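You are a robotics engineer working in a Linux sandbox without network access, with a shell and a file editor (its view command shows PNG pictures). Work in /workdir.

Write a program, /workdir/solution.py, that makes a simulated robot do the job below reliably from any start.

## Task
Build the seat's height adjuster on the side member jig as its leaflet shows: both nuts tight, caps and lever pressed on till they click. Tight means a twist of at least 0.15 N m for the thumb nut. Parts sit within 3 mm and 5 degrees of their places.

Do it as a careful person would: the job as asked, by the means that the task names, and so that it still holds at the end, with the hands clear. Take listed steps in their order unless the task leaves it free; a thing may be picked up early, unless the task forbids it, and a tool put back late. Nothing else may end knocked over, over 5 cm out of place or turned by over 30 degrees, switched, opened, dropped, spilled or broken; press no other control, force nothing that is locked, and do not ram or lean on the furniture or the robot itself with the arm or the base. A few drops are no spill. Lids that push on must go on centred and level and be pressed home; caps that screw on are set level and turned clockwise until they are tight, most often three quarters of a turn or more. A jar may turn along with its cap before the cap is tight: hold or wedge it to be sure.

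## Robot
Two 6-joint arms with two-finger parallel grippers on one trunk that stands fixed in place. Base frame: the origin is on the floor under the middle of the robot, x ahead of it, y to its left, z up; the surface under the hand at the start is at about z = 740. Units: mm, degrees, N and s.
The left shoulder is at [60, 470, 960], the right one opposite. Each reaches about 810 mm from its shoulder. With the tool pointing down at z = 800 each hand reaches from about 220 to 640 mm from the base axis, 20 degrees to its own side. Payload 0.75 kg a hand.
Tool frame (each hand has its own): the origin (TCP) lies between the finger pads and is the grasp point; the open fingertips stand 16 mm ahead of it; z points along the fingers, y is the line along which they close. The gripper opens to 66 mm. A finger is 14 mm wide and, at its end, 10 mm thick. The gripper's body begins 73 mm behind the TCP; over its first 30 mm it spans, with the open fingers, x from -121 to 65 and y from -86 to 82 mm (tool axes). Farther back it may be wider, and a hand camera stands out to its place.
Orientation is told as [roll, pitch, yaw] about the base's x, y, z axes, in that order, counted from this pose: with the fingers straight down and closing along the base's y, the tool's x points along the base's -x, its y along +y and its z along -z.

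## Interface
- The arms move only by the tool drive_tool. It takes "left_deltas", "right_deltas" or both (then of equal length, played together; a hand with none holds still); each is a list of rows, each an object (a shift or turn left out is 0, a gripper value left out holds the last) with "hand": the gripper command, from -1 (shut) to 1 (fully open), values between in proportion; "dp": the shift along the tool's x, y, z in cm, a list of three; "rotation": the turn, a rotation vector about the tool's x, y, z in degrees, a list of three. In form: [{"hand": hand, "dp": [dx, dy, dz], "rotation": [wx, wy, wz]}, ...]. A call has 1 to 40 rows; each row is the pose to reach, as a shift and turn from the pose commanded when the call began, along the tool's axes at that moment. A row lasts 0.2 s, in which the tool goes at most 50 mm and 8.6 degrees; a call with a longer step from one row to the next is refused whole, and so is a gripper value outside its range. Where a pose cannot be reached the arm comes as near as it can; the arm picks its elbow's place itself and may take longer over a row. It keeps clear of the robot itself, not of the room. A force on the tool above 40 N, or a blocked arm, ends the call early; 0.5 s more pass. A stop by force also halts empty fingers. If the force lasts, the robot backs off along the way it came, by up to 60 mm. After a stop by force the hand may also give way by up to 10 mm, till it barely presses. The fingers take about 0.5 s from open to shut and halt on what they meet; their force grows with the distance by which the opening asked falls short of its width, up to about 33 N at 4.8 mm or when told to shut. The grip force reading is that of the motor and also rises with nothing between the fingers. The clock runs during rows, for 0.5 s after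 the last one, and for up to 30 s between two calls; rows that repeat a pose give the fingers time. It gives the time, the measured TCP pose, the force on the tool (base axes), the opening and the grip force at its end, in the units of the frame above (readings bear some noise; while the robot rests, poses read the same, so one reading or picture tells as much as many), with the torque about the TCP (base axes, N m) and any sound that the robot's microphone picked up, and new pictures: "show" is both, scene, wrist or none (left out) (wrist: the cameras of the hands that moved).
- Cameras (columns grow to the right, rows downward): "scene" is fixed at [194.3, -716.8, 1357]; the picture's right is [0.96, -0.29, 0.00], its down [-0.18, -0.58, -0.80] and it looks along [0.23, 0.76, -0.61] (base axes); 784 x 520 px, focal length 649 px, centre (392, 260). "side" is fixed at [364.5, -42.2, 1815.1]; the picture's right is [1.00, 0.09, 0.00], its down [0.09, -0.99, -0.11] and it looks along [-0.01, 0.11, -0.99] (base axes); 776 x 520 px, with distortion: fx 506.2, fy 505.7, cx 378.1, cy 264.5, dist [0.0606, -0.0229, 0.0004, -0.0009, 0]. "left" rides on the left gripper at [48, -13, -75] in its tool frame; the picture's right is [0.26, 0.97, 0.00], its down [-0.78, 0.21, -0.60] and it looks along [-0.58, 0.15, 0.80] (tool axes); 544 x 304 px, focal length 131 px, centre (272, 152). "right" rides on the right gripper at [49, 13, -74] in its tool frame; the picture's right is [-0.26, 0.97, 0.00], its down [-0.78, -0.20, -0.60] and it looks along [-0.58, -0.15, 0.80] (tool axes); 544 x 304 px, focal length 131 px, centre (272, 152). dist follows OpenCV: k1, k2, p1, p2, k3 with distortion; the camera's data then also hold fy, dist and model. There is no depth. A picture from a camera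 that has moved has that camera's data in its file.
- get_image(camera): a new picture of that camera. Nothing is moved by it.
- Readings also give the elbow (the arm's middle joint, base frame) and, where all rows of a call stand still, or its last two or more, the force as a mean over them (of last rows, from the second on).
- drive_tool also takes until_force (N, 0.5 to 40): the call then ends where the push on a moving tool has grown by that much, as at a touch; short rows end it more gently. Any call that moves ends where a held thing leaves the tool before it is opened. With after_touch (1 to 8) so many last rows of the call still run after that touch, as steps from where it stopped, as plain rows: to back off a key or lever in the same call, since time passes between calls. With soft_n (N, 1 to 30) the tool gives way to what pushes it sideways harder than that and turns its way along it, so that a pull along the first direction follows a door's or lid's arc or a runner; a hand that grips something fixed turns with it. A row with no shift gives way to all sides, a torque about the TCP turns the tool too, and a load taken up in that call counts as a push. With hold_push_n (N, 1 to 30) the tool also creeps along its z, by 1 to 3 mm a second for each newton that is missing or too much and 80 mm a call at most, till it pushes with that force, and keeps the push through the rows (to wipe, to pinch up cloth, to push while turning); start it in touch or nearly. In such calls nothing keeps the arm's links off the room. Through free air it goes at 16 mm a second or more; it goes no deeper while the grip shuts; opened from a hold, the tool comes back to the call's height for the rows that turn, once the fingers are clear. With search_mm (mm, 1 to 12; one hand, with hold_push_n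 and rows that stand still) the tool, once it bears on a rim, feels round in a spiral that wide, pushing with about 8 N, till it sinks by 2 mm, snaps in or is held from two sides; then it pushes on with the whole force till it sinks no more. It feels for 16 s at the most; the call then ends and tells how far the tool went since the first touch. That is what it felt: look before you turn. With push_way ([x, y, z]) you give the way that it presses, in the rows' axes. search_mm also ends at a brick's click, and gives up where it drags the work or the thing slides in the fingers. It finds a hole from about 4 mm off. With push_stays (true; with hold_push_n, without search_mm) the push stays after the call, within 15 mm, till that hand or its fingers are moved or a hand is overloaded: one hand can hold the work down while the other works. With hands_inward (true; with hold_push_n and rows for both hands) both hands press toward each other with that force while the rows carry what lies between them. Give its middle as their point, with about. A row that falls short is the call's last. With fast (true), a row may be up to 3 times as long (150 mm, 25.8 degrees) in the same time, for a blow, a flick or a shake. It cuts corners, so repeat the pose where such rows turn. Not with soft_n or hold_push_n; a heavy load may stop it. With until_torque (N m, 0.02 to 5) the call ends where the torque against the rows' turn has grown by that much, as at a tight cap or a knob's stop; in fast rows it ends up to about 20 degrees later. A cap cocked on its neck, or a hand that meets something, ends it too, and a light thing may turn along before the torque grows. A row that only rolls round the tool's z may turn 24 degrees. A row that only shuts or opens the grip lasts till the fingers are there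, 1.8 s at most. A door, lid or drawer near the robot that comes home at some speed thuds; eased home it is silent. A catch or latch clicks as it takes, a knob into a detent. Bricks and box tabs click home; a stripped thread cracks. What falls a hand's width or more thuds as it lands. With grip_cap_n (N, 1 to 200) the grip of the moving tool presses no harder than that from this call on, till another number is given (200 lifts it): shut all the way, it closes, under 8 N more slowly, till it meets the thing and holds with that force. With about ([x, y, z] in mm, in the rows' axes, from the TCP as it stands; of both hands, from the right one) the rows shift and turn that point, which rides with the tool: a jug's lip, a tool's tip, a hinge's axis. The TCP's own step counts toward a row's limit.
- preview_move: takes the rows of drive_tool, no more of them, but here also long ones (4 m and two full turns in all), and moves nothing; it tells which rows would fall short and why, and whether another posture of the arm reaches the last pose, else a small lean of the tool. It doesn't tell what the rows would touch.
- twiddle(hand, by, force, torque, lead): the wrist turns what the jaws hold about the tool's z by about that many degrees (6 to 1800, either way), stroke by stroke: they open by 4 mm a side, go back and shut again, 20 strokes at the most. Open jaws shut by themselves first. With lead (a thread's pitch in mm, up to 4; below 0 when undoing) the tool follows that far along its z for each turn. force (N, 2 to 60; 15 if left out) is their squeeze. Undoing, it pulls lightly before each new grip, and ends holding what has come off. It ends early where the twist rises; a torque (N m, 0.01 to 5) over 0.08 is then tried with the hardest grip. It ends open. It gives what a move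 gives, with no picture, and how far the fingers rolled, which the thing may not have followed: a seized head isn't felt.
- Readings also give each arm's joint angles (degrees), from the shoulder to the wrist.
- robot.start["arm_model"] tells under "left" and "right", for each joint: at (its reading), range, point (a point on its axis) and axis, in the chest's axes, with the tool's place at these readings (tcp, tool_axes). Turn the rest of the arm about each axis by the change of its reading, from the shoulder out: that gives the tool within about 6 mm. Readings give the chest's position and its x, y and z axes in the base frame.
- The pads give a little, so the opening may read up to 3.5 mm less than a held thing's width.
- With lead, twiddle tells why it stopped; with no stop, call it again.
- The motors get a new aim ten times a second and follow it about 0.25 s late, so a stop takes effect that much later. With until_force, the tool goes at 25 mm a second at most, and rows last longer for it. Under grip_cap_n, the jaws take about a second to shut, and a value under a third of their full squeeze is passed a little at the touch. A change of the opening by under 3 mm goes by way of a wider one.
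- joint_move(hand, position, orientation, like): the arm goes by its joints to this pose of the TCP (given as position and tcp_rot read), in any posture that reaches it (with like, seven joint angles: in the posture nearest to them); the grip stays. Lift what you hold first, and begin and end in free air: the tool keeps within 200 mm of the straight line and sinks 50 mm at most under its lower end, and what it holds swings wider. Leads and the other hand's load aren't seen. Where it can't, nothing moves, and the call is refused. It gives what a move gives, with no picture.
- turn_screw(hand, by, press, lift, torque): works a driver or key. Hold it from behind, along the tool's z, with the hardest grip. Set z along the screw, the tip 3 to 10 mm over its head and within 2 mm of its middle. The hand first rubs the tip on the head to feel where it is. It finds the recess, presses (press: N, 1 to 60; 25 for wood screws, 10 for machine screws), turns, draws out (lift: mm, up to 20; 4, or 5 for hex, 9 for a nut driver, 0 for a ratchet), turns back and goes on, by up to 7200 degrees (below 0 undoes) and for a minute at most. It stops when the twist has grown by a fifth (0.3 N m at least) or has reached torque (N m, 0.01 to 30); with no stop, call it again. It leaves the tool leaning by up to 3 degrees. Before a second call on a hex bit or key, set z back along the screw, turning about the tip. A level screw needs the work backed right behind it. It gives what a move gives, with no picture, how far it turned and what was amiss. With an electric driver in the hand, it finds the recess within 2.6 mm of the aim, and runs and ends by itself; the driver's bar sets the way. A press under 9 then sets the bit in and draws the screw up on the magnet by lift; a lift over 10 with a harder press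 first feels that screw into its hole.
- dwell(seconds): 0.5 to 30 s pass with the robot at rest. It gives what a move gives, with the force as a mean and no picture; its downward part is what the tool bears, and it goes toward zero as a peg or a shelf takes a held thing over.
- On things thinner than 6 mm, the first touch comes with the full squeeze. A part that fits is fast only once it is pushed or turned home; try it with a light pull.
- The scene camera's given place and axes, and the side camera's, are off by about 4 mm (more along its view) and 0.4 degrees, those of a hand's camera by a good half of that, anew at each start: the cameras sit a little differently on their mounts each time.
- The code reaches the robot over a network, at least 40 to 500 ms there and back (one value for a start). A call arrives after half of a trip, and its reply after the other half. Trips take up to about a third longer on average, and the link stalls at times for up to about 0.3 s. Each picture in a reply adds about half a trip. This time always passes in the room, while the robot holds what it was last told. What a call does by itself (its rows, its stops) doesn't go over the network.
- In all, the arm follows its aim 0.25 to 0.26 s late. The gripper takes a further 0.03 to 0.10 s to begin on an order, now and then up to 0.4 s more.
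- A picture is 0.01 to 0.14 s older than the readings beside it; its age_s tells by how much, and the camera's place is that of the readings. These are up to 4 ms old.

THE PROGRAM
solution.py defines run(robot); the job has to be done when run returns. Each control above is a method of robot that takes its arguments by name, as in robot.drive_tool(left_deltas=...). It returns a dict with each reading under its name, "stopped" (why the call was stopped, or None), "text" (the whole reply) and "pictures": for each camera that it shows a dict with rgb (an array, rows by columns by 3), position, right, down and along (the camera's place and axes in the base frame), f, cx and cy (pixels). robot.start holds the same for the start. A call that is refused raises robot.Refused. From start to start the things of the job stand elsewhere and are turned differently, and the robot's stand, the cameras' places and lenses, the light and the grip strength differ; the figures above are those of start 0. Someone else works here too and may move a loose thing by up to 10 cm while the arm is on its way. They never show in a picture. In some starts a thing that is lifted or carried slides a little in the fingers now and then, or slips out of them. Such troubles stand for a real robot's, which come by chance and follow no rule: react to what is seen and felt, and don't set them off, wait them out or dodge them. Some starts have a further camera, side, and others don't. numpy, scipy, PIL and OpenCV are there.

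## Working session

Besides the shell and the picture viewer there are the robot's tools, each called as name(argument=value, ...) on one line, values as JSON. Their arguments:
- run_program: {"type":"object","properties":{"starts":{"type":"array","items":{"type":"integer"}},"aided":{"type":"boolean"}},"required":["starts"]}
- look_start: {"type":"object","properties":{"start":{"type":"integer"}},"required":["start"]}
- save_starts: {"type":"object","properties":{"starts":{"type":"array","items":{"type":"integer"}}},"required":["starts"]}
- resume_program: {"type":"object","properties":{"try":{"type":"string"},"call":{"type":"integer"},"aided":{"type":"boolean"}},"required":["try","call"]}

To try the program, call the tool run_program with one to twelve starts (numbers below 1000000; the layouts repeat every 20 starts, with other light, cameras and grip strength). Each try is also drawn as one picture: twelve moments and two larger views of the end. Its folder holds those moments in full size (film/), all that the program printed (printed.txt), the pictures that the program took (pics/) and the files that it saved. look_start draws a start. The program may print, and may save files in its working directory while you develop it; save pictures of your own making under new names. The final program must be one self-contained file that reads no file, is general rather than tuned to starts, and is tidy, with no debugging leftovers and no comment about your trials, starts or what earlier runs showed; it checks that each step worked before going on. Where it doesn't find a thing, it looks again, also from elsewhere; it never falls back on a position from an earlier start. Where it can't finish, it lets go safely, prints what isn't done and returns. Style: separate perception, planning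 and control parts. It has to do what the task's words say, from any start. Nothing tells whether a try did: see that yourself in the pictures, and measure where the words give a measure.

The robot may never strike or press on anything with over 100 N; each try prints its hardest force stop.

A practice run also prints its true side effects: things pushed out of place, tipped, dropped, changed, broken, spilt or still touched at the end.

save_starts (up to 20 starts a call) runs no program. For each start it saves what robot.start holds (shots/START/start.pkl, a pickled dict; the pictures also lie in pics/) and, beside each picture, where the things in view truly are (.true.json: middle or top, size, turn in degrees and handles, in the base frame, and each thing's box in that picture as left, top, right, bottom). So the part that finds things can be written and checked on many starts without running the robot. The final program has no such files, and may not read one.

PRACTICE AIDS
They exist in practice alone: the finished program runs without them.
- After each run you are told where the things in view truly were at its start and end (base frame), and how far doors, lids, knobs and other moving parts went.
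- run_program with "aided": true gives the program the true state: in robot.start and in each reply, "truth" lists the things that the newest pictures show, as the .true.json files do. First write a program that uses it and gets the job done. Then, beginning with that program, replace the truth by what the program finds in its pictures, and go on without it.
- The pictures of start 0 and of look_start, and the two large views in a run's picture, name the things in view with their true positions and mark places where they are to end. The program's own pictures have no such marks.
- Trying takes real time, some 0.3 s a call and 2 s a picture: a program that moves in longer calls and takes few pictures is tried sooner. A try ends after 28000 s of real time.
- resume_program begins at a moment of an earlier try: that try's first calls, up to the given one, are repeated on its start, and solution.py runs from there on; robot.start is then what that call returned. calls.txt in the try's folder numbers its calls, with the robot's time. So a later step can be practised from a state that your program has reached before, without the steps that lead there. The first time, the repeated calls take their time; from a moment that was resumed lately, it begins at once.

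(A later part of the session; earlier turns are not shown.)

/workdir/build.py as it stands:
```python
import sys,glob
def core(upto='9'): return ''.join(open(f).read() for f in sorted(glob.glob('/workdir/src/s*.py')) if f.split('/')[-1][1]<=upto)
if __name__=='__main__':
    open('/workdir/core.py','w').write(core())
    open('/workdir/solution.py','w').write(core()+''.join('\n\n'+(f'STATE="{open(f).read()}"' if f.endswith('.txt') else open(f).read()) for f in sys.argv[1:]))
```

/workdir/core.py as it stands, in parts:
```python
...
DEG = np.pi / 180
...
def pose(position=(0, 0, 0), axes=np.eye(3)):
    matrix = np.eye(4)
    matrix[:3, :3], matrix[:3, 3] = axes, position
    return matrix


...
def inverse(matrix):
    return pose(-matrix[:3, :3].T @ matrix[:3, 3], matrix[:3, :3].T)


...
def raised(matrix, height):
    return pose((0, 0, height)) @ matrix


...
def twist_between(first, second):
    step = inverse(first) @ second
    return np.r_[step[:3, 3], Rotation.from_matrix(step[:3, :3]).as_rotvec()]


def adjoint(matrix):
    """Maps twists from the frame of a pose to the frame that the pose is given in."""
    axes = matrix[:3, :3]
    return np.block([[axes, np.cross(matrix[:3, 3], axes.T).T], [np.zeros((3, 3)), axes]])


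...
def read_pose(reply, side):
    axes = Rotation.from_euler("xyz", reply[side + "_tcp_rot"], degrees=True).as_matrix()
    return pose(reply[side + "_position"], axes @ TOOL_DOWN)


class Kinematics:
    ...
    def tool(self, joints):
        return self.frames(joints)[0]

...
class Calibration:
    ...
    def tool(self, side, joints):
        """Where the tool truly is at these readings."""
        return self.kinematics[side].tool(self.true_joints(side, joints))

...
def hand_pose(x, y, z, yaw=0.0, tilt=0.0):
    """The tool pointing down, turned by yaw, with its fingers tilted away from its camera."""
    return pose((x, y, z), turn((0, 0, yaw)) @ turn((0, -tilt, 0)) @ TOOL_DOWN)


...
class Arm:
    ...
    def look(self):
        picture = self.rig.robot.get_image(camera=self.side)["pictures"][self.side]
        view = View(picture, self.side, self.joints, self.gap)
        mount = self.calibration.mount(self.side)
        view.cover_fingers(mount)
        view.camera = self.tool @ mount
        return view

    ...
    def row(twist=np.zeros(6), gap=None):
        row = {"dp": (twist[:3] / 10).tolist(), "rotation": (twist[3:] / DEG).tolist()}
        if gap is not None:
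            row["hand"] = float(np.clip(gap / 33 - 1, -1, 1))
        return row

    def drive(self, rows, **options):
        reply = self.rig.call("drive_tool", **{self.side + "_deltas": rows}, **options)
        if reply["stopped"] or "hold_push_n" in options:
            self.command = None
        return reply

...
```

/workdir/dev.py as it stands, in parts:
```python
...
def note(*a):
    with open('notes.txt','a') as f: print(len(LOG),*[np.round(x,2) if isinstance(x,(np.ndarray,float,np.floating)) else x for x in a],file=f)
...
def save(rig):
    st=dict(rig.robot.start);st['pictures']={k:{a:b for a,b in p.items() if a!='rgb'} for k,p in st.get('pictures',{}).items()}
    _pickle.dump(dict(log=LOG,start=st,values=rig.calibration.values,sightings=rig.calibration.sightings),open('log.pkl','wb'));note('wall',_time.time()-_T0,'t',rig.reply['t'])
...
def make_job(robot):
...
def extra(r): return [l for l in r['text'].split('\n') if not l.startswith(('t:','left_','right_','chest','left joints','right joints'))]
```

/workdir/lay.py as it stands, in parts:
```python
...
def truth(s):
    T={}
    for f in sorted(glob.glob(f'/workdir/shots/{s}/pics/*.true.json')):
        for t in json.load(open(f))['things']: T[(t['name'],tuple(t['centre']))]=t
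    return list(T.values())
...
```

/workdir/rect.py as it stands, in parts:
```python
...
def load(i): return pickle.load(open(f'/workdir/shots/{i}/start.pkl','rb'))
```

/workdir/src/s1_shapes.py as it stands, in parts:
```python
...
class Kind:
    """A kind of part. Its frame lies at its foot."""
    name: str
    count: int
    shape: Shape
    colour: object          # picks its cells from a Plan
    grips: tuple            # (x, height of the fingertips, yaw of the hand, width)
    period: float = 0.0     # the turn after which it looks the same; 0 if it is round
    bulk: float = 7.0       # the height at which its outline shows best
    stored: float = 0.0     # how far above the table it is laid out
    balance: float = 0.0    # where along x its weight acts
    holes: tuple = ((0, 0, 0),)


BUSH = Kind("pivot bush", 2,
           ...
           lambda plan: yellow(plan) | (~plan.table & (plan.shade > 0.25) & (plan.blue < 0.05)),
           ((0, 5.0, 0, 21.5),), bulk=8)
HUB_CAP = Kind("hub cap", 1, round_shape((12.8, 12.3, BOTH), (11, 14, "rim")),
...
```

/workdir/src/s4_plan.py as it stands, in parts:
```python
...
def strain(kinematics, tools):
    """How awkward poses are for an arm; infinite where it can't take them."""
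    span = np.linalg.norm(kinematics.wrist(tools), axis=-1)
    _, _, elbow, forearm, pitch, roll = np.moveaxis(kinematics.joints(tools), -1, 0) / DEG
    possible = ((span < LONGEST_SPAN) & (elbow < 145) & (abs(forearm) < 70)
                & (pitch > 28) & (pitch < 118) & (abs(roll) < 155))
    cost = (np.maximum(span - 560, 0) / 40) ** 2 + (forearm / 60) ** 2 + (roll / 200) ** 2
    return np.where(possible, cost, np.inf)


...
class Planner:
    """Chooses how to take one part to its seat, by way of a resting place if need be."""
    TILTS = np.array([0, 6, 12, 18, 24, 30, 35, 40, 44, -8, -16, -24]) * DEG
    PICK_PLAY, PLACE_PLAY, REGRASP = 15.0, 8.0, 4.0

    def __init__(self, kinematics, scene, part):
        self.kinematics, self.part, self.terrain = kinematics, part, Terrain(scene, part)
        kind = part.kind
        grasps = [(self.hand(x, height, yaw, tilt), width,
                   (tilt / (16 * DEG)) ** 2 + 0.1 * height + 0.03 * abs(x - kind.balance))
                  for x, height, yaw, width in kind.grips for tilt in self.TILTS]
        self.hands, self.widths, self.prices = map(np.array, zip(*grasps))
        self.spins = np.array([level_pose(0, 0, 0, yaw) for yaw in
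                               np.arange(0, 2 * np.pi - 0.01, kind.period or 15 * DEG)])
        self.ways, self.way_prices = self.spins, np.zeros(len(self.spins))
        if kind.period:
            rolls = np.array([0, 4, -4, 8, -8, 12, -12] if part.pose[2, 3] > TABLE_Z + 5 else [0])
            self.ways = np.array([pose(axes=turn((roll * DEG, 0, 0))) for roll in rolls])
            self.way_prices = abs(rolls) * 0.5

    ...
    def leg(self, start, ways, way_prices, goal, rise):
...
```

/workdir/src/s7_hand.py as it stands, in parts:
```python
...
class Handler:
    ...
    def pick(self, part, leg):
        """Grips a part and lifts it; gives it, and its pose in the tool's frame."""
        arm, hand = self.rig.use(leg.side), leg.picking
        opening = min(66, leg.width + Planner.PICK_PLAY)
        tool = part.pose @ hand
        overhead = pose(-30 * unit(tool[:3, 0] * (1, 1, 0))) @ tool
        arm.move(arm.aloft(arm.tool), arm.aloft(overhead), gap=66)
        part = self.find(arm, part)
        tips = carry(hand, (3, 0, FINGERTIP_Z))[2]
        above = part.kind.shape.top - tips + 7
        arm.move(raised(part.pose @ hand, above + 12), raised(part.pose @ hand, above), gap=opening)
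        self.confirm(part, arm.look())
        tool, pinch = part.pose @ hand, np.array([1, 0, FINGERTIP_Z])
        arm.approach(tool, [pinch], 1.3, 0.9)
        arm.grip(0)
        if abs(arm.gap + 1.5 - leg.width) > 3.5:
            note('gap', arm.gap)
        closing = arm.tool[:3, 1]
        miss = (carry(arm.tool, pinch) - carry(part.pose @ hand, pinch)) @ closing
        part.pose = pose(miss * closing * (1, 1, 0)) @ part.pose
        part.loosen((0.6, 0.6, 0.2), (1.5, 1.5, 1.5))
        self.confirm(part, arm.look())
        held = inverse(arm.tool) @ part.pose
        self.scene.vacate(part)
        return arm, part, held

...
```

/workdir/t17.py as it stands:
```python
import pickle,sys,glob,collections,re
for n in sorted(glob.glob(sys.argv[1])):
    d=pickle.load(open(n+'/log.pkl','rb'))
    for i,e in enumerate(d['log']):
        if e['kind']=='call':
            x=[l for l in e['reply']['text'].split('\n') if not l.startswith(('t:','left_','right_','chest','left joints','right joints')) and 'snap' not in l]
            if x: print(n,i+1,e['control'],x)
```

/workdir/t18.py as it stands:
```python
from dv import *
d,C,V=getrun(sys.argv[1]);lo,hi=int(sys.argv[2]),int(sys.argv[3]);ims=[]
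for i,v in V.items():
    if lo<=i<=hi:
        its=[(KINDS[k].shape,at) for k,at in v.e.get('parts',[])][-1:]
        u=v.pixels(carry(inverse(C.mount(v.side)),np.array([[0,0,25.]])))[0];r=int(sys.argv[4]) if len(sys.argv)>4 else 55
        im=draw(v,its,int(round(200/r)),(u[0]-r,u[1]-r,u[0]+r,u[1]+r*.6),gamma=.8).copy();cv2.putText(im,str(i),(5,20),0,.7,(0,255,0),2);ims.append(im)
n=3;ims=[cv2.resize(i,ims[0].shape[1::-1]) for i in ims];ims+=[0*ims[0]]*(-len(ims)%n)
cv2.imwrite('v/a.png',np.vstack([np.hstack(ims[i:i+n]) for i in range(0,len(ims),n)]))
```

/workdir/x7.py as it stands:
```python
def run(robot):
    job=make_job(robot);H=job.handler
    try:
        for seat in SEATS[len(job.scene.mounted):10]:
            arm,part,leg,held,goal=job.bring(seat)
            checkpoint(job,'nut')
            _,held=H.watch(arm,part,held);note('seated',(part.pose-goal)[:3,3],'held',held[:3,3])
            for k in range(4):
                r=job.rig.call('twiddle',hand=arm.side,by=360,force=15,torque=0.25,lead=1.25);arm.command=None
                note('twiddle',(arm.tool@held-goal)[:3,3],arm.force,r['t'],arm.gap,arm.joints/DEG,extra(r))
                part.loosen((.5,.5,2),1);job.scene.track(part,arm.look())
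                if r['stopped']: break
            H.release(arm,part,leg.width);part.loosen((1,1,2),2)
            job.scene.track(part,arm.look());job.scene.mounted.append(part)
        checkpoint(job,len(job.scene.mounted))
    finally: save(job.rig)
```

View /workdir/v/a.png

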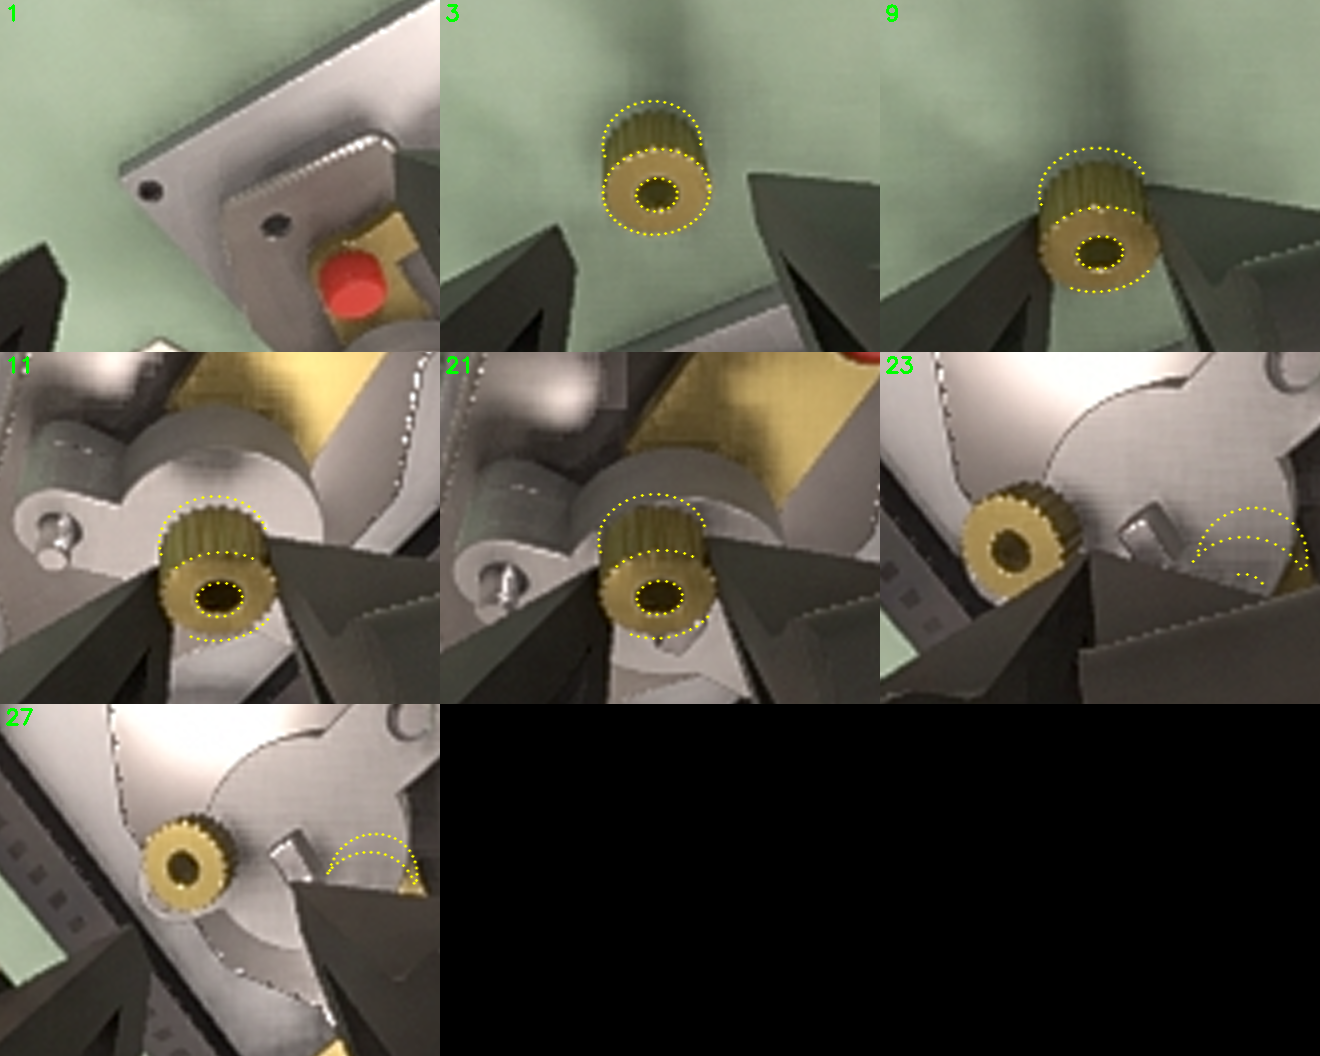

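```bash
cd /workdir && python3 - <<'EOF'
p='src/s7_hand.py';s=open(p).read()
s=s.replace('''        part.pose = pose(miss * closing * (1, 1, 0)) @ part.pose
''','''        part.pose = pose(miss * closing * (1, 1, 0)) @ part.pose @ hand @ inverse(leg.placing)
        part.doubt = (into := adjoint(leg.placing @ inverse(hand))) @ part.doubt @ into.T
''')
open(p,'w').write(s)
p='src/s4_plan.py';s=open(p).read()
s=s.replace("(np.maximum(span - 560, 0) / 40) ** 2","(np.maximum(span - 535, 0) / 28) ** 2")
s=s.replace("(tilt / (16 * DEG)) ** 2","(tilt / (kind.tilt * DEG)) ** 2")
s=s.replace("[0, 6, 12, 18, 24, 30, 35, 40, 44, -8, -16, -24]","[0, 3, 6, 9, 12, 18, 24, 30, 35, 40, 44, -8, -16, -24]")
open(p,'w').write(s)
p='src/s1_shapes.py';s=open(p).read()
s=s.replace('''    holes: tuple = ((0, 0, 0),)
''','''    holes: tuple = ((0, 0, 0),)
    tilt: float = 16.0      # a tilt of the hand, in degrees, that begins to be awkward
''')
s=s.replace("((0, 5.0, 0, 21.5),), bulk=8)","((0, 5.0, 0, 21.5),), bulk=8, tilt=6)")
open(p,'w').write(s)
EOF
python3 - <<'EOF'
import sys;sys.path.insert(0,'/workdir')
import numpy as np,inspect,lay
print(inspect.getsource(lay)[:1200])
EOF
cat t10.py; python3 build.py runs/013_start0/ck_9.txt dev.py x7.py
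```

```text
import json,glob,numpy as np,cv2
def truth(s):
    T={}
    for f in sorted(glob.glob(f'/workdir/shots/{s}/pics/*.true.json')):
        for t in json.load(open(f))['things']: T[(t['name'],tuple(t['centre']))]=t
    return list(T.values())
if __name__=='__main__':
    from mont import mont
    ims=[];names=set()
    for s in range(20):
        im=np.full((300,480,3),255,np.uint8);k=.36
        px=lambda x,y:(int((600-y)*k),int((930-x)*k))
        for sy in(470,-470): cv2.circle(im,px(60,sy),int(598*k),(200,200,200))
        for t in truth(s):
            names.add((t['name'],tuple(t['size']),t['foot_top_z'][0]))
            x,y,_=t['centre'];a=np.radians(t['yaw']);R=np.array([[np.cos(a),-np.sin(a)],[np.sin(a),np.cos(a)]])
            P=np.array([[-1,-1],[1,-1],[1,1],[-1,1]])*np.array(t['size'][:2])/2@R.T+[x,y]
            c={'retaining cap':(0,0,255),'pivot bush':(255,160,0),'thumb nut':(0,160,200),'hub cap':(200,0,200),'toothed link':(0,160,200),'ratchet unit':(0,130,0)}.get(t['name'],(0,0,0))
            cv2.polylines(im,[np.array([px(*p) for p in P])],True,c)
        cv2.rectangle(im,(0,0),(479,299),(0,0,0));cv2.putText(im,str(s),(5,290),0,.6,(0,0,0));ims.append(im)
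    mont(ims,
from dv import *
import time
from lay import truth
J=pickle.load(open('jigs.pkl','rb'))
KN={k.name:k for k in KINDS}
def mypose(t):
    F=level_pose(*t['centre'][:2],t['foot_top_z'][0],t['yaw']*DEG)
    return F@{'toothed link':level_pose(9.5,17,0),'ratchet unit':level_pose(0,0,0,np.pi/2),'height lever':level_pose(54.5,0,0,np.pi)}.get(t['name'],np.eye(4)) if KN[t['name']].period else level_pose(*F[:3,3])
def link(a,b,z): return level_pose(*(np.add(a,b)/2),z,np.arctan2(b[1]-a[1],b[0]-a[0]))
SEATS=[(BUSH,level_pose(*p,26),20) for p in(REAR_PIN,FRONT_PIN)]+[(TOOTHED_LINK,link(REAR_PIN,REAR_RAIL_PIN,28.3),18),(FRONT_LINK,link(FRONT_PIN,FRONT_RAIL_PIN,28.3),18)]+[(CAP,level_pose(*p,36),10) for p in(REAR_PIN,FRONT_PIN,REAR_RAIL_PIN,FRONT_RAIL_PIN)]+[(RATCHET,level_pose(30,-18,26),40)]+[(NUT,level_pose(*p,55),11) for p in STUDS]+[(LEVER,level_pose(30,-18,55,np.pi/2),12),(HUB_CAP,level_pose(30,-18,66),5)]
def tl(T): return int(round(np.degrees(np.arccos(-T[2,2]))))
if __name__=='__main__':
  for s in map(int,sys.argv[1:]) if sys.argv[1:] else range(20):
    st=shot(s);K={h:Kinematics(st,h) for h in SIDES};C=Calibration(st,K);C.values[-4:-2]=J[s][:2];S=Scene(C);t0=time.time()
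    for t in truth(s):
        if t['name'] in KN: S.loose.append(Part(KN[t['name']],mypose(t)))
    x,y=np.moveaxis(S.places,2,0);S.table=(x>232)&(y<J[s][1]+450)&~((x>J[s][0]+255)&(abs(y-J[s][1]-60)<230))
    for p in S.loose:
        if p.kind.stored:S.table&=~(abs(S.local(p.pose)-(0,-8))<(90,45)).all(2)
    out=[];q5=180
    for k,seat,rise in SEATS:
        goal=C.jig@seat;cands=[p for p in S.loose if p.kind is k]
        if not cands: out.append('?');continue
        p=min(cands,key=lambda p:np.linalg.norm(p.middle-goal[:3,3]));o=''
        for n in range(3):
            try: leg=Planner(K,S,p).first_leg(goal,rise+5)
            except Trouble: o+='FAIL';S.vacate(p);break
            a=p.pose@leg.picking;dest=(goal if leg.rest is None else leg.rest)@leg.spin;b=dest@leg.placing;k_=K[leg.side]
            q=np.array(sweep(k_,*[k_.joints(within_reach(k_,raised(T,TRAVEL_Z-z))) for T,z in((a,p.pose[2,3]),(b,dest[2,3]))],30))/DEG;q5=min(q5,q[:,4].min())
            if abs(np.diff(q,axis=0)).max(initial=0)>12:o+='JUMP';print(q)
            o+=f'{leg.side[0]}{tl(a)}'+(f'/{tl(b)}' if tl(a)!=tl(b) else'')+('' if leg.rest is None else 'm' if dest[2,3]>750 else 't');S.vacate(p);p.pose=dest
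            if leg.rest is None:break
            S.loose.append(p)
        p.pose=goal;S.mounted.append(p);out.append(k.name[:2]+':'+o)
    print(s,int(J[s][1]),*out,'q5 %d %.0fs'%(q5,time.time()-t0),flush=True)
```

resume_program(try="013_start0", call=230)

```text
start 0: the program crashed; ended at 444 s after 28 calls; force stops 0; side effects: none; picture: runs/015_start0/film.png
truly, at the start (base frame, mm): pivot bush middle [364.0, 300.0, 745.0], turned 172.0 degrees; pivot bush middle [306.0, 288.0, 745.0], turned -123.0 degrees; front link middle [505.0, 277.0, 755.0], turned -79.0 degrees; toothed link middle [537.0, 100.0, 755.0], turned -79.0 degrees; ratchet unit middle [524.0, -85.0, 760.0], turned -94.0 degrees; retaining cap middle [277.0, 397.0, 747.0], turned 39.0 degrees; retaining cap middle [333.0, 370.0, 747.0], turned -93.0 degrees; retaining cap middle [380.0, 247.0, 747.0], turned 2.0 degrees; retaining cap middle [255.0, 311.0, 747.0], turned -93.0 degrees; thumb nut middle [398.0, -147.0, 748.0], turned -121.0 degrees; thumb nut middle [354.0, -314.0, 748.0], turned 51.0 degrees; height lever middle [569.0, -170.0, 748.0], turned -13.0 degrees; hub cap middle [317.0, -188.0, 747.0], turned -75.0 degrees; link pad middle [523.0, 182.0, 746.0], turned -79.0 degrees; height adjuster leaflet middle [725.0, 135.0, 873.0], turned -90.0 degrees
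truly, at the end (base frame, mm): front link middle [352.0, 161.0, 771.0], turned 18.0 degrees; toothed link middle [356.0, -18.0, 771.0], turned -162.0 degrees; ratchet unit middle [400.0, 42.0, 786.0], turned -90.0 degrees; retaining cap middle [305.0, 145.0, 783.0], turned -21.0 degrees; retaining cap middle [305.0, -55.0, 783.0], turned -152.0 degrees; retaining cap middle [400.0, -25.0, 783.0], turned -58.0 degrees; retaining cap middle [400.0, 175.0, 783.0], turned -140.0 degrees; thumb nut middle [171.0, -13.0, 54.0], turned 167.0 degrees; thumb nut middle [354.0, -314.0, 748.0], turned 51.0 degrees; height lever middle [569.0, -170.0, 748.0], turned -13.0 degrees; hub cap middle [317.0, -188.0, 747.0], turned -75.0 degrees; gear middle [380.0, -680.0, 754.0], turned 90.0 degrees; knurled nut middle [545.0, -420.0, 748.0], turned 90.0 degrees; gearbox cover middle [549.0, -510.0, 748.0], turned -90.0 degrees; link pad middle [523.0, 182.0, 746.0], turned -79.0 degrees; stripped gear middle [456.0, -680.0, 754.0], turned 90.0 degrees
Traceback (most recent call last):
  File "solution.py", line 1527, in run
    arm,part,leg,held,goal=job.bring(seat)
                           ~~~~~~~~~^^^^^^
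  File "solution.py", line 1470, in bring
    return (arm, part, leg, *self.handler.thread(arm, part, held, leg, seat))
                             ~~~~~~~~~~~~~~~~~~~^^^^^^^^^^^^^^^^^^^^^^^^^^^^
  File "solution.py", line 1389, in thread
    self.carry_over(arm, held, self.rig.calibration.jig @ place, seat.clear + 9)
    ~~~~~~~~~~~~~~~^^^^^^^^^^^^^^^^^^^^^^^^^^^^^^^^^^^^^^^^^^^^^^^^^^^^^^^^^^^^^
  File "solution.py", line 1357, in carry_over
    arm.move(lifted, arm.aloft(arm.tool, depth), arm.aloft(raised(hover, 10), depth), hover)
    ~~~~~~~~^^^^^^^^^^^^^^^^^^^^^^^^^^^^^^^^^^^^^^^^^^^^^^^^^^^^^^^^^^^^^^^^^^^^^^^^^^^^^^^^
  File "solution.py", line 1161, in move
    raise Trouble(f"the {self.side} arm was stopped: {stopped}")
<run_path>.Trouble: the left arm was stopped: stopped in row 11 (left hand): the held thing left the tool; the commanded pose is now the measured one
```

```bash
cd /workdir && cat runs/015_start0/notes.txt; python3 t17.py 'runs/015*'; python3 t18.py 015_start0 0 100; python3 - <<'EOF'
import pickle,numpy as np
d=pickle.load(open('/workdir/runs/015_start0/log.pkl','rb'))
for i,e in enumerate(d['log']):
    if e['kind']=='call' and i>14:
        r=e['reply'];print(i,r['t'],r['left_position'],r['left_tcp_rot'],r['left_finger_gap'],r['left_gripper_force'],len(e['args'].get('left_deltas',[])))
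EOF
```

```text
0 nut on the far stud right cost 5.61 tilt 0.0 True
2   track 1 thumb nut True 1.0 0.75 [ 0.04  0.01 -0.23] [ 0.01 -0.02 -0.  ] z -0.39 gap 66.1
4   track 3 thumb nut True 0.8 0.79 [-0.45 -0.08 -0.88] [ 0.01 -0.03 -0.  ] z -1.27 gap 35.8
5    approach 0 [ 0.47  0.39 -0.33] 0.61
7   track 6 thumb nut True 0.74 0.54 [-0.27  0.33 -0.19] [-0.26 -1.06 -0.  ] z -1.46 gap 20.2
9   track 8 thumb nut True 0.89 0.54 [ 0.14 -0.44 -0.45] [-0.25 -3.06  0.01] z 11.21 gap 20.2
13 nut on the far stud left cost 1.1 tilt 3.0 False
16   track 15 thumb nut True 0.98 0.77 [ 1.21  0.2  -0.12] [0.   0.01 0.  ] z -0.12 gap 65.6
18   track 17 thumb nut True 0.85 0.8 [ 0.1  -0.06  0.24] [-0.01  0.01 -0.  ] z 0.11 gap 36.7
19    approach 0 [ 0.13 -0.47 -4.  ] 0.49
20    approach 1 [ 0.15 -0.23 -3.91] 0.28
21    approach 2 [-0.24  0.72 -4.12] 0.76
22    approach 3 [-0.39  0.69 -4.09] 0.79
23    approach 4 [-0.23 -0.47 -4.11] 0.52
24    approach 5 [-0.15 -0.4  -4.09] 0.43
25    approach 6 [-0.13 -0.37 -4.1 ] 0.39
27   track 26 thumb nut True 0.71 0.55 [ 0.72 -0.32  0.27] [0.17 0.31 0.  ] z 0.38 gap 20.1
28 wall 34.2 t 443.8
runs/015_start0 22 drive_tool ["left hand out of reach, approached as far as the arm can: row 3 (row 3: the arm would meet the robot's body; short by 5.0 mm and 0.0 degrees)"]
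runs/015_start0 28 drive_tool ['heard: thud, thud', 'stopped in row 11 (left hand): the held thing left the tool; the commanded pose is now the measured one']
16 429.4 [251.5, -35.0, 778.6] [2.0, -4.8, -48.0] 36.7 0.1 6
18 431.5 [251.4, -36.3, 765.0] [2.0, -4.6, -48.2] 36.8 0.5 6
19 432.9 [251.4, -36.5, 764.9] [1.9, -4.6, -48.3] 37.0 1.7 4
20 434.3 [251.8, -37.4, 765.1] [1.8, -4.6, -48.5] 36.8 0.6 4
21 435.6 [251.9, -37.4, 765.1] [1.9, -4.7, -48.2] 36.2 0.0 4
22 437.0 [251.8, -36.3, 765.1] [2.0, -4.5, -48.2] 36.6 0.6 4
23 438.4 [251.7, -36.4, 765.1] [2.1, -4.5, -48.2] 36.6 0.5 4
24 439.8 [251.7, -36.4, 765.1] [2.0, -4.5, -48.2] 37.2 1.4 4
25 440.8 [253.4, -35.8, 764.9] [2.1, -4.5, -48.1] 20.1 32.7 1
27 443.8 [323.2, -3.9, 864.6] [2.6, -4.2, -48.1] 0.2 25.9 16
```

View /workdir/v/a.png

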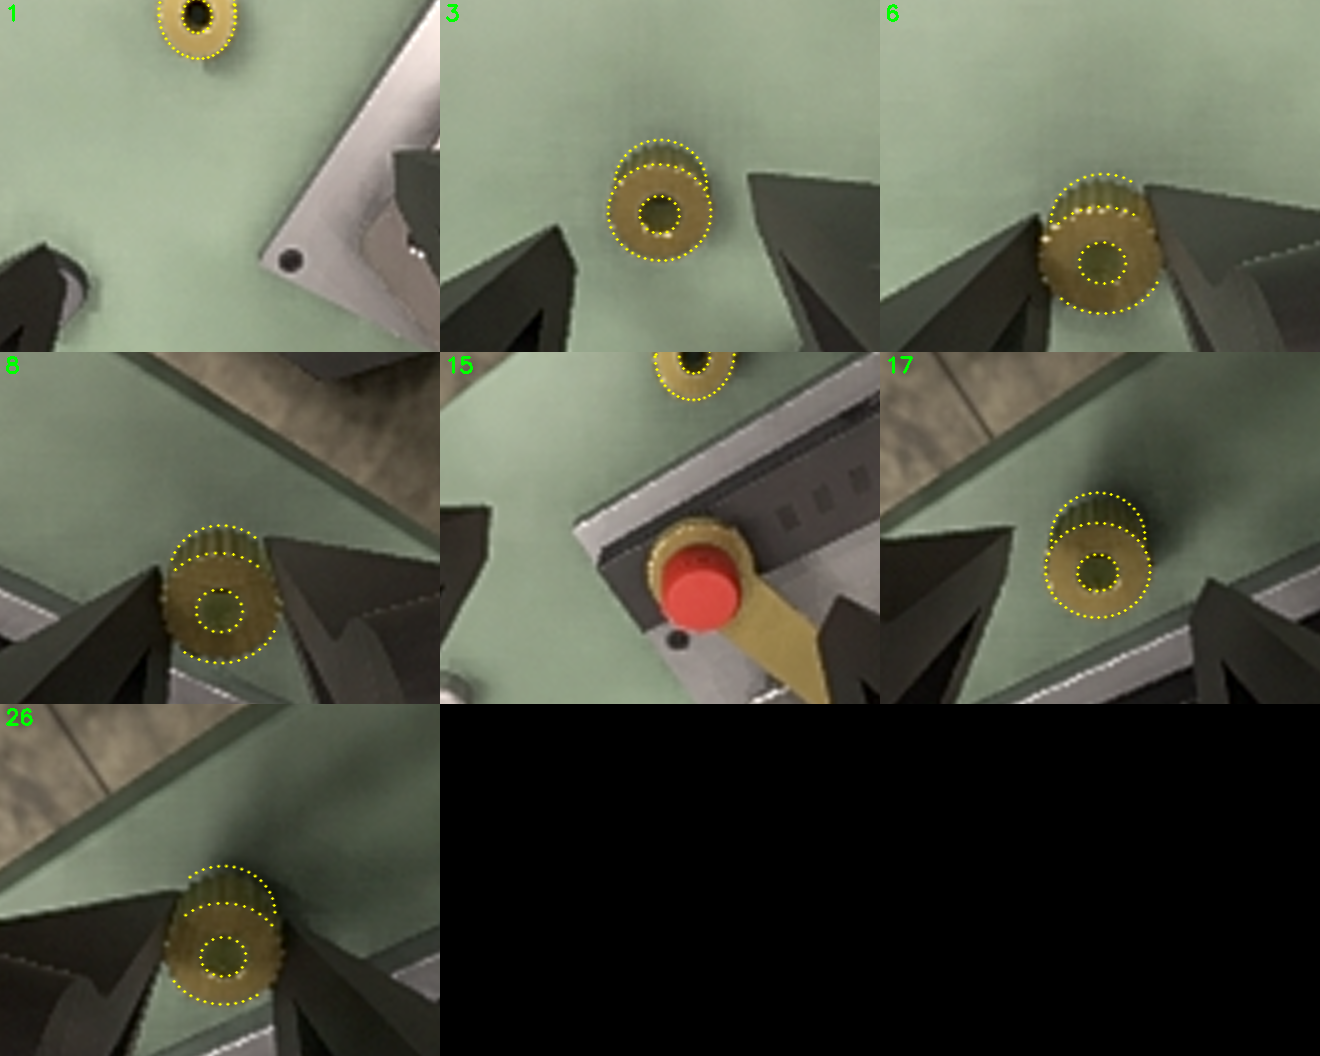

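View /workdir/runs/015_start0/film.png

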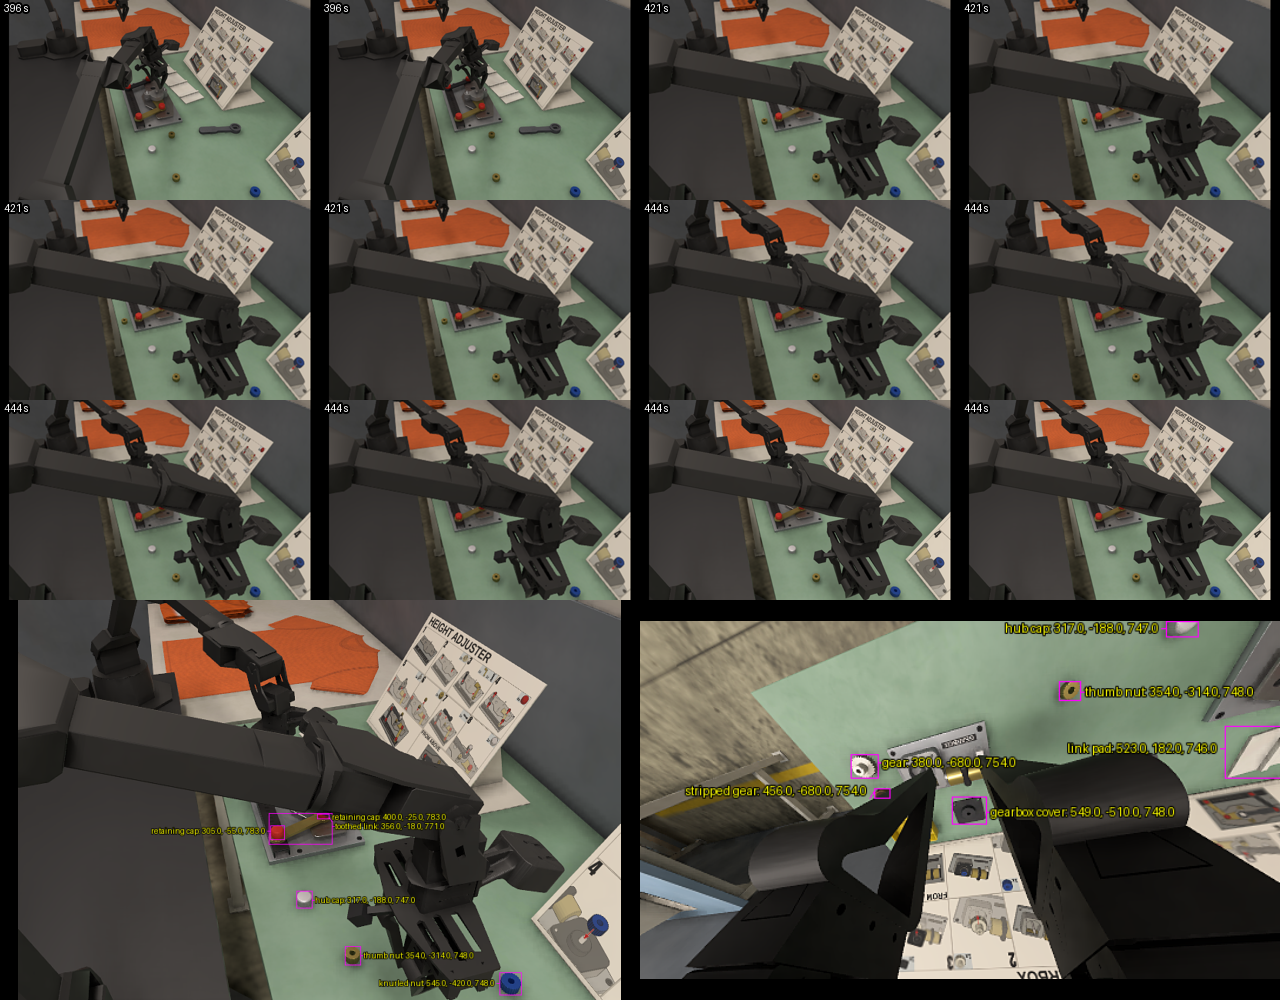

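```bash
cd /workdir && ls runs/015_start0 runs/015_start0/film; cat runs/015_start0/printed.txt | tail -5; python3 - <<'EOF'
import pickle,numpy as np
from lay import truth
J=pickle.load(open('jigs.pkl','rb'))
for s in range(20):
    st=np.array(J[s][:2])+[66,-6];n=np.array(J[s][:2])+[-6,-6]
    d=lambda p:[int(np.hypot(p[0]-60,p[1]-y)) for y in(470,-470)]
    print(s,np.round(J[s][:2]),'far',d(st),'near',d(n),'nuts',[(t['centre'][:2],d(t['centre'])) for t in truth(s) if t['name']=='thumb nut'],'minx',min((t['centre'][:2] for t in truth(s) if t['size'][0]<30),key=lambda p:np.hypot(*p)))
EOF
```

```text
runs/015_start0:
calls.txt
film
film.png
log.pkl
notes.txt
pics
printed.txt
solution.py

runs/015_start0/film:
00_396s.png
01_396s.png
02_421s.png
03_421s.png
04_421s.png
05_421s.png
06_444s.png
07_444s.png
08_444s.png
09_444s.png
10_444s.png
11_444s.png
    arm.move(lifted, arm.aloft(arm.tool, depth), arm.aloft(raised(hover, 10), depth), hover)
    ~~~~~~~~^^^^^^^^^^^^^^^^^^^^^^^^^^^^^^^^^^^^^^^^^^^^^^^^^^^^^^^^^^^^^^^^^^^^^^^^^^^^^^^^
  File "solution.py", line 1161, in move
    raise Trouble(f"the {self.side} arm was stopped: {stopped}")
<run_path>.Trouble: the left arm was stopped: stopped in row 11 (left hand): the held thing left the tool; the commanded pose is now the measured one
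0 [374.  56.] far [566, 644] near [520, 604] nuts [([398.0, -147.0], [703, 467]), ([354.0, -314.0], [837, 332])] minx [317.0, -188.0]
1 [421. 118.] far [557, 721] near [504, 681] nuts [([465.0, -242.0], [819, 464]), ([394.0, -60.0], [626, 528])] minx [348.0, -79.0]
2 [375.  60.] far [564, 647] near [518, 608] nuts [([286.0, -142.0], [652, 398]), ([544.0, -193.0], [820, 557])] minx [258.0, 26.0]
3 [417. -35.] far [663, 602] near [620, 553] nuts [([407.0, -356.0], [895, 365]), ([318.0, -416.0], [922, 263])] minx [301.0, 160.0]
4 [ 428. -188.] far [792, 514] near [755, 455] nuts [([309.0, -106.0], [627, 441]), ([362.0, -371.0], [893, 317])] minx [315.0, -20.0]
5 [370.  55.] far [564, 641] near [518, 601] nuts [([546.0, -220.0], [843, 546]), ([249.0, -18.0], [523, 489])] minx [249.0, -18.0]
6 [379.  59.] far [567, 648] near [521, 608] nuts [([475.0, -118.0], [719, 544]), ([442.0, -192.0], [764, 472])] minx [285.0, 252.0]
7 [423. 112.] far [562, 718] near [510, 677] nuts [([356.0, -77.0], [621, 492]), ([411.0, -123.0], [689, 493])] minx [312.0, 50.0]
8 [378.  55.] far [569, 645] near [524, 605] nuts [([330.0, -156.0], [681, 414]), ([292.0, -276.0], [781, 302])] minx [244.0, -2.0]
9 [ 382. -131.] far [720, 511] near [684, 459] nuts [([270.0, -376.0], [871, 230]), ([324.0, -325.0], [837, 301])] minx [257.0, -152.0]
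10 [373. -39.] far [639, 568] near [599, 523] nuts [([279.0, -296.0], [796, 279]), ([356.0, -364.0], [884, 314])] minx [274.0, 153.0]
11 [418. 116.] far [555, 718] near [503, 678] nuts [([473.0, -184.0], [773, 502]), ([352.0, -86.0], [628, 482])] minx [301.0, 83.0]
12 [ 372. -140.] far [722, 497] near [687, 445] nuts [([399.0, -531.0], [1056, 344]), ([341.0, -431.0], [943, 283])] minx [265.0, -113.0]
13 [374.  69.] far [557, 654] near [510, 615] nuts [([564.0, -173.0], [816, 585]), ([445.0, -270.0], [834, 433])] minx [257.0, 147.0]
14 [425.  15.] far [630, 644] near [584, 598] nuts [([296.0, -121.0], [636, 421]), ([331.0, -380.0], [892, 285])] minx [308.0, 25.0]
15 [421.  14.] far [628, 640] near [582, 595] nuts [([312.0, -139.0], [659, 416]), ([335.0, -204.0], [727, 382])] minx [317.0, 111.0]
16 [421.  12.] far [630, 639] near [584, 593] nuts [([293.0, -55.0], [574, 475]), ([308.0, -217.0], [730, 354])] minx [293.0, -55.0]
17 [ 381. -140.] far [726, 504] near [691, 451] nuts [([263.0, -71.0], [577, 447]), ([453.0, -511.0], [1056, 395])] minx [263.0, -71.0]
18 [417.   6.] far [632, 632] near [587, 586] nuts [([650.0, -155.0], [859, 668]), ([291.0, 0.0], [523, 523])] minx [291.0, 0.0]
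19 [367. -37.] far [634, 567] near [594, 522] nuts [([269.0, -3.0], [517, 511]), ([344.0, -439.0], [952, 285])] minx [269.0, -3.0]
```

```bash
cd /workdir && tail -4 runs/015_start0/calls.txt; cat > x8.py <<'EOF'
def run(robot):
    job=make_job(robot);rig=job.rig;arm=rig.arms['left'];arm.command=None
    try:
        for k in range(6):
            stopped=arm.drive([arm.row(twist_between(read_pose(rig.reply,'left'),raised(read_pose(rig.reply,'left'),h))) for h in(6,12,18)])['stopped']
            note(k,arm.tool[:3,3],arm.gap,rig.reply['left_gripper_force'],extra(rig.reply));arm.look()
            if stopped: break
        cur=read_pose(rig.reply,'left')
        for x,y,yaw,tilt in[(251,-36,-48,0),(251,-36,0,0),(251,-36,-90,0),(251,-36,-140,0),(251,-36,45,0),(240,0,-60,0),(260,0,-60,0),(270,0,-60,0),(251,100,-60,0),(251,250,-48,0),(240,250,0,0),(240,400,0,0),(251,-36,-48,15),(251,-36,-48,-15)]:
            r=robot.preview_move(left_deltas=[arm.row(twist_between(cur,hand_pose(x,y,z,yaw*DEG,tilt*DEG))) for z in(800,750)])
            note(x,y,yaw,tilt,r['text'][:330])
    finally: save(job.rig)
EOF
python3 build.py runs/013_start0/ck_9.txt dev.py x8.py
```

```text
255 439.8 s drive_tool
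256 440.8 s drive_tool
257 440.9 s get_image
258 443.8 s drive_tool
```

resume_program(try="015_start0", call=257)

```text
start 0: the program ran to its end; ended at 451 s after 26 calls; force stops 0; side effects: lift nut0 is still touched; picture: runs/016_start0/film.png
truly, at the start (base frame, mm): pivot bush middle [364.0, 300.0, 745.0], turned 172.0 degrees; pivot bush middle [306.0, 288.0, 745.0], turned -123.0 degrees; front link middle [505.0, 277.0, 755.0], turned -79.0 degrees; toothed link middle [537.0, 100.0, 755.0], turned -79.0 degrees; ratchet unit middle [524.0, -85.0, 760.0], turned -94.0 degrees; retaining cap middle [277.0, 397.0, 747.0], turned 39.0 degrees; retaining cap middle [333.0, 370.0, 747.0], turned -93.0 degrees; retaining cap middle [380.0, 247.0, 747.0], turned 2.0 degrees; retaining cap middle [255.0, 311.0, 747.0], turned -93.0 degrees; thumb nut middle [398.0, -147.0, 748.0], turned -121.0 degrees; thumb nut middle [354.0, -314.0, 748.0], turned 51.0 degrees; height lever middle [569.0, -170.0, 748.0], turned -13.0 degrees; hub cap middle [317.0, -188.0, 747.0], turned -75.0 degrees; link pad middle [523.0, 182.0, 746.0], turned -79.0 degrees; height adjuster leaflet middle [725.0, 135.0, 873.0], turned -90.0 degrees
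truly, at the end (base frame, mm): front link middle [352.0, 161.0, 771.0], turned 18.0 degrees; toothed link middle [356.0, -18.0, 771.0], turned -162.0 degrees; ratchet unit middle [400.0, 42.0, 786.0], turned -90.0 degrees; retaining cap middle [305.0, 145.0, 783.0], turned -21.0 degrees; retaining cap middle [305.0, -55.0, 783.0], turned -152.0 degrees; retaining cap middle [400.0, -25.0, 783.0], turned -58.0 degrees; retaining cap middle [400.0, 175.0, 783.0], turned -140.0 degrees; thumb nut middle [251.0, -19.0, 827.0], turned -121.0 degrees; thumb nut middle [354.0, -314.0, 748.0], turned 51.0 degrees; height lever middle [569.0, -170.0, 748.0], turned -13.0 degrees; hub cap middle [317.0, -188.0, 747.0], turned -75.0 degrees; gear middle [380.0, -680.0, 754.0], turned 90.0 degrees; knurled nut middle [545.0, -420.0, 748.0], turned 90.0 degrees; gearbox cover middle [549.0, -510.0, 748.0], turned -90.0 degrees; stripped gear middle [456.0, -680.0, 754.0], turned 90.0 degrees; scrap tray middle [556.0, -660.0, 755.0], turned -90.0 degrees
```

```bash
cd /workdir && cat runs/016_start0/notes.txt; python3 t18.py 016_start0 0 100 40
```

```text
1 0 [249.14 -24.15 765.82] 20.1 32.5 []
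3 1 [248.42 -21.47 777.78] 20.1 33.5 []
5 2 [247.61 -19.39 793.4 ] 20.1 33.5 []
7 3 [247.25 -19.09 810.69] 20.1 33.3 []
9 4 [247.59 -19.14 828.79] 20.1 33.0 []
11 5 [247.04 -18.58 846.6 ] 20.1 33.5 []
12 251 -36 -48 0 every row is in reach
12 251 -36 0 0 every row is in reach
12 251 -36 -90 0 every row is in reach
12 251 -36 -140 0 every row is in reach
12 251 -36 45 0 every row is in reach
12 240 0 -60 0 every row is in reach
12 260 0 -60 0 every row is in reach
12 270 0 -60 0 every row is in reach
12 251 100 -60 0 every row is in reach
12 251 250 -48 0 every row is in reach
12 240 250 0 0 every row is in reach
12 240 400 0 0 every row is in reach
12 251 -36 -48 15 every row is in reach
12 251 -36 -48 -15 every row is in reach
12 wall 38.13 t 449.2
```

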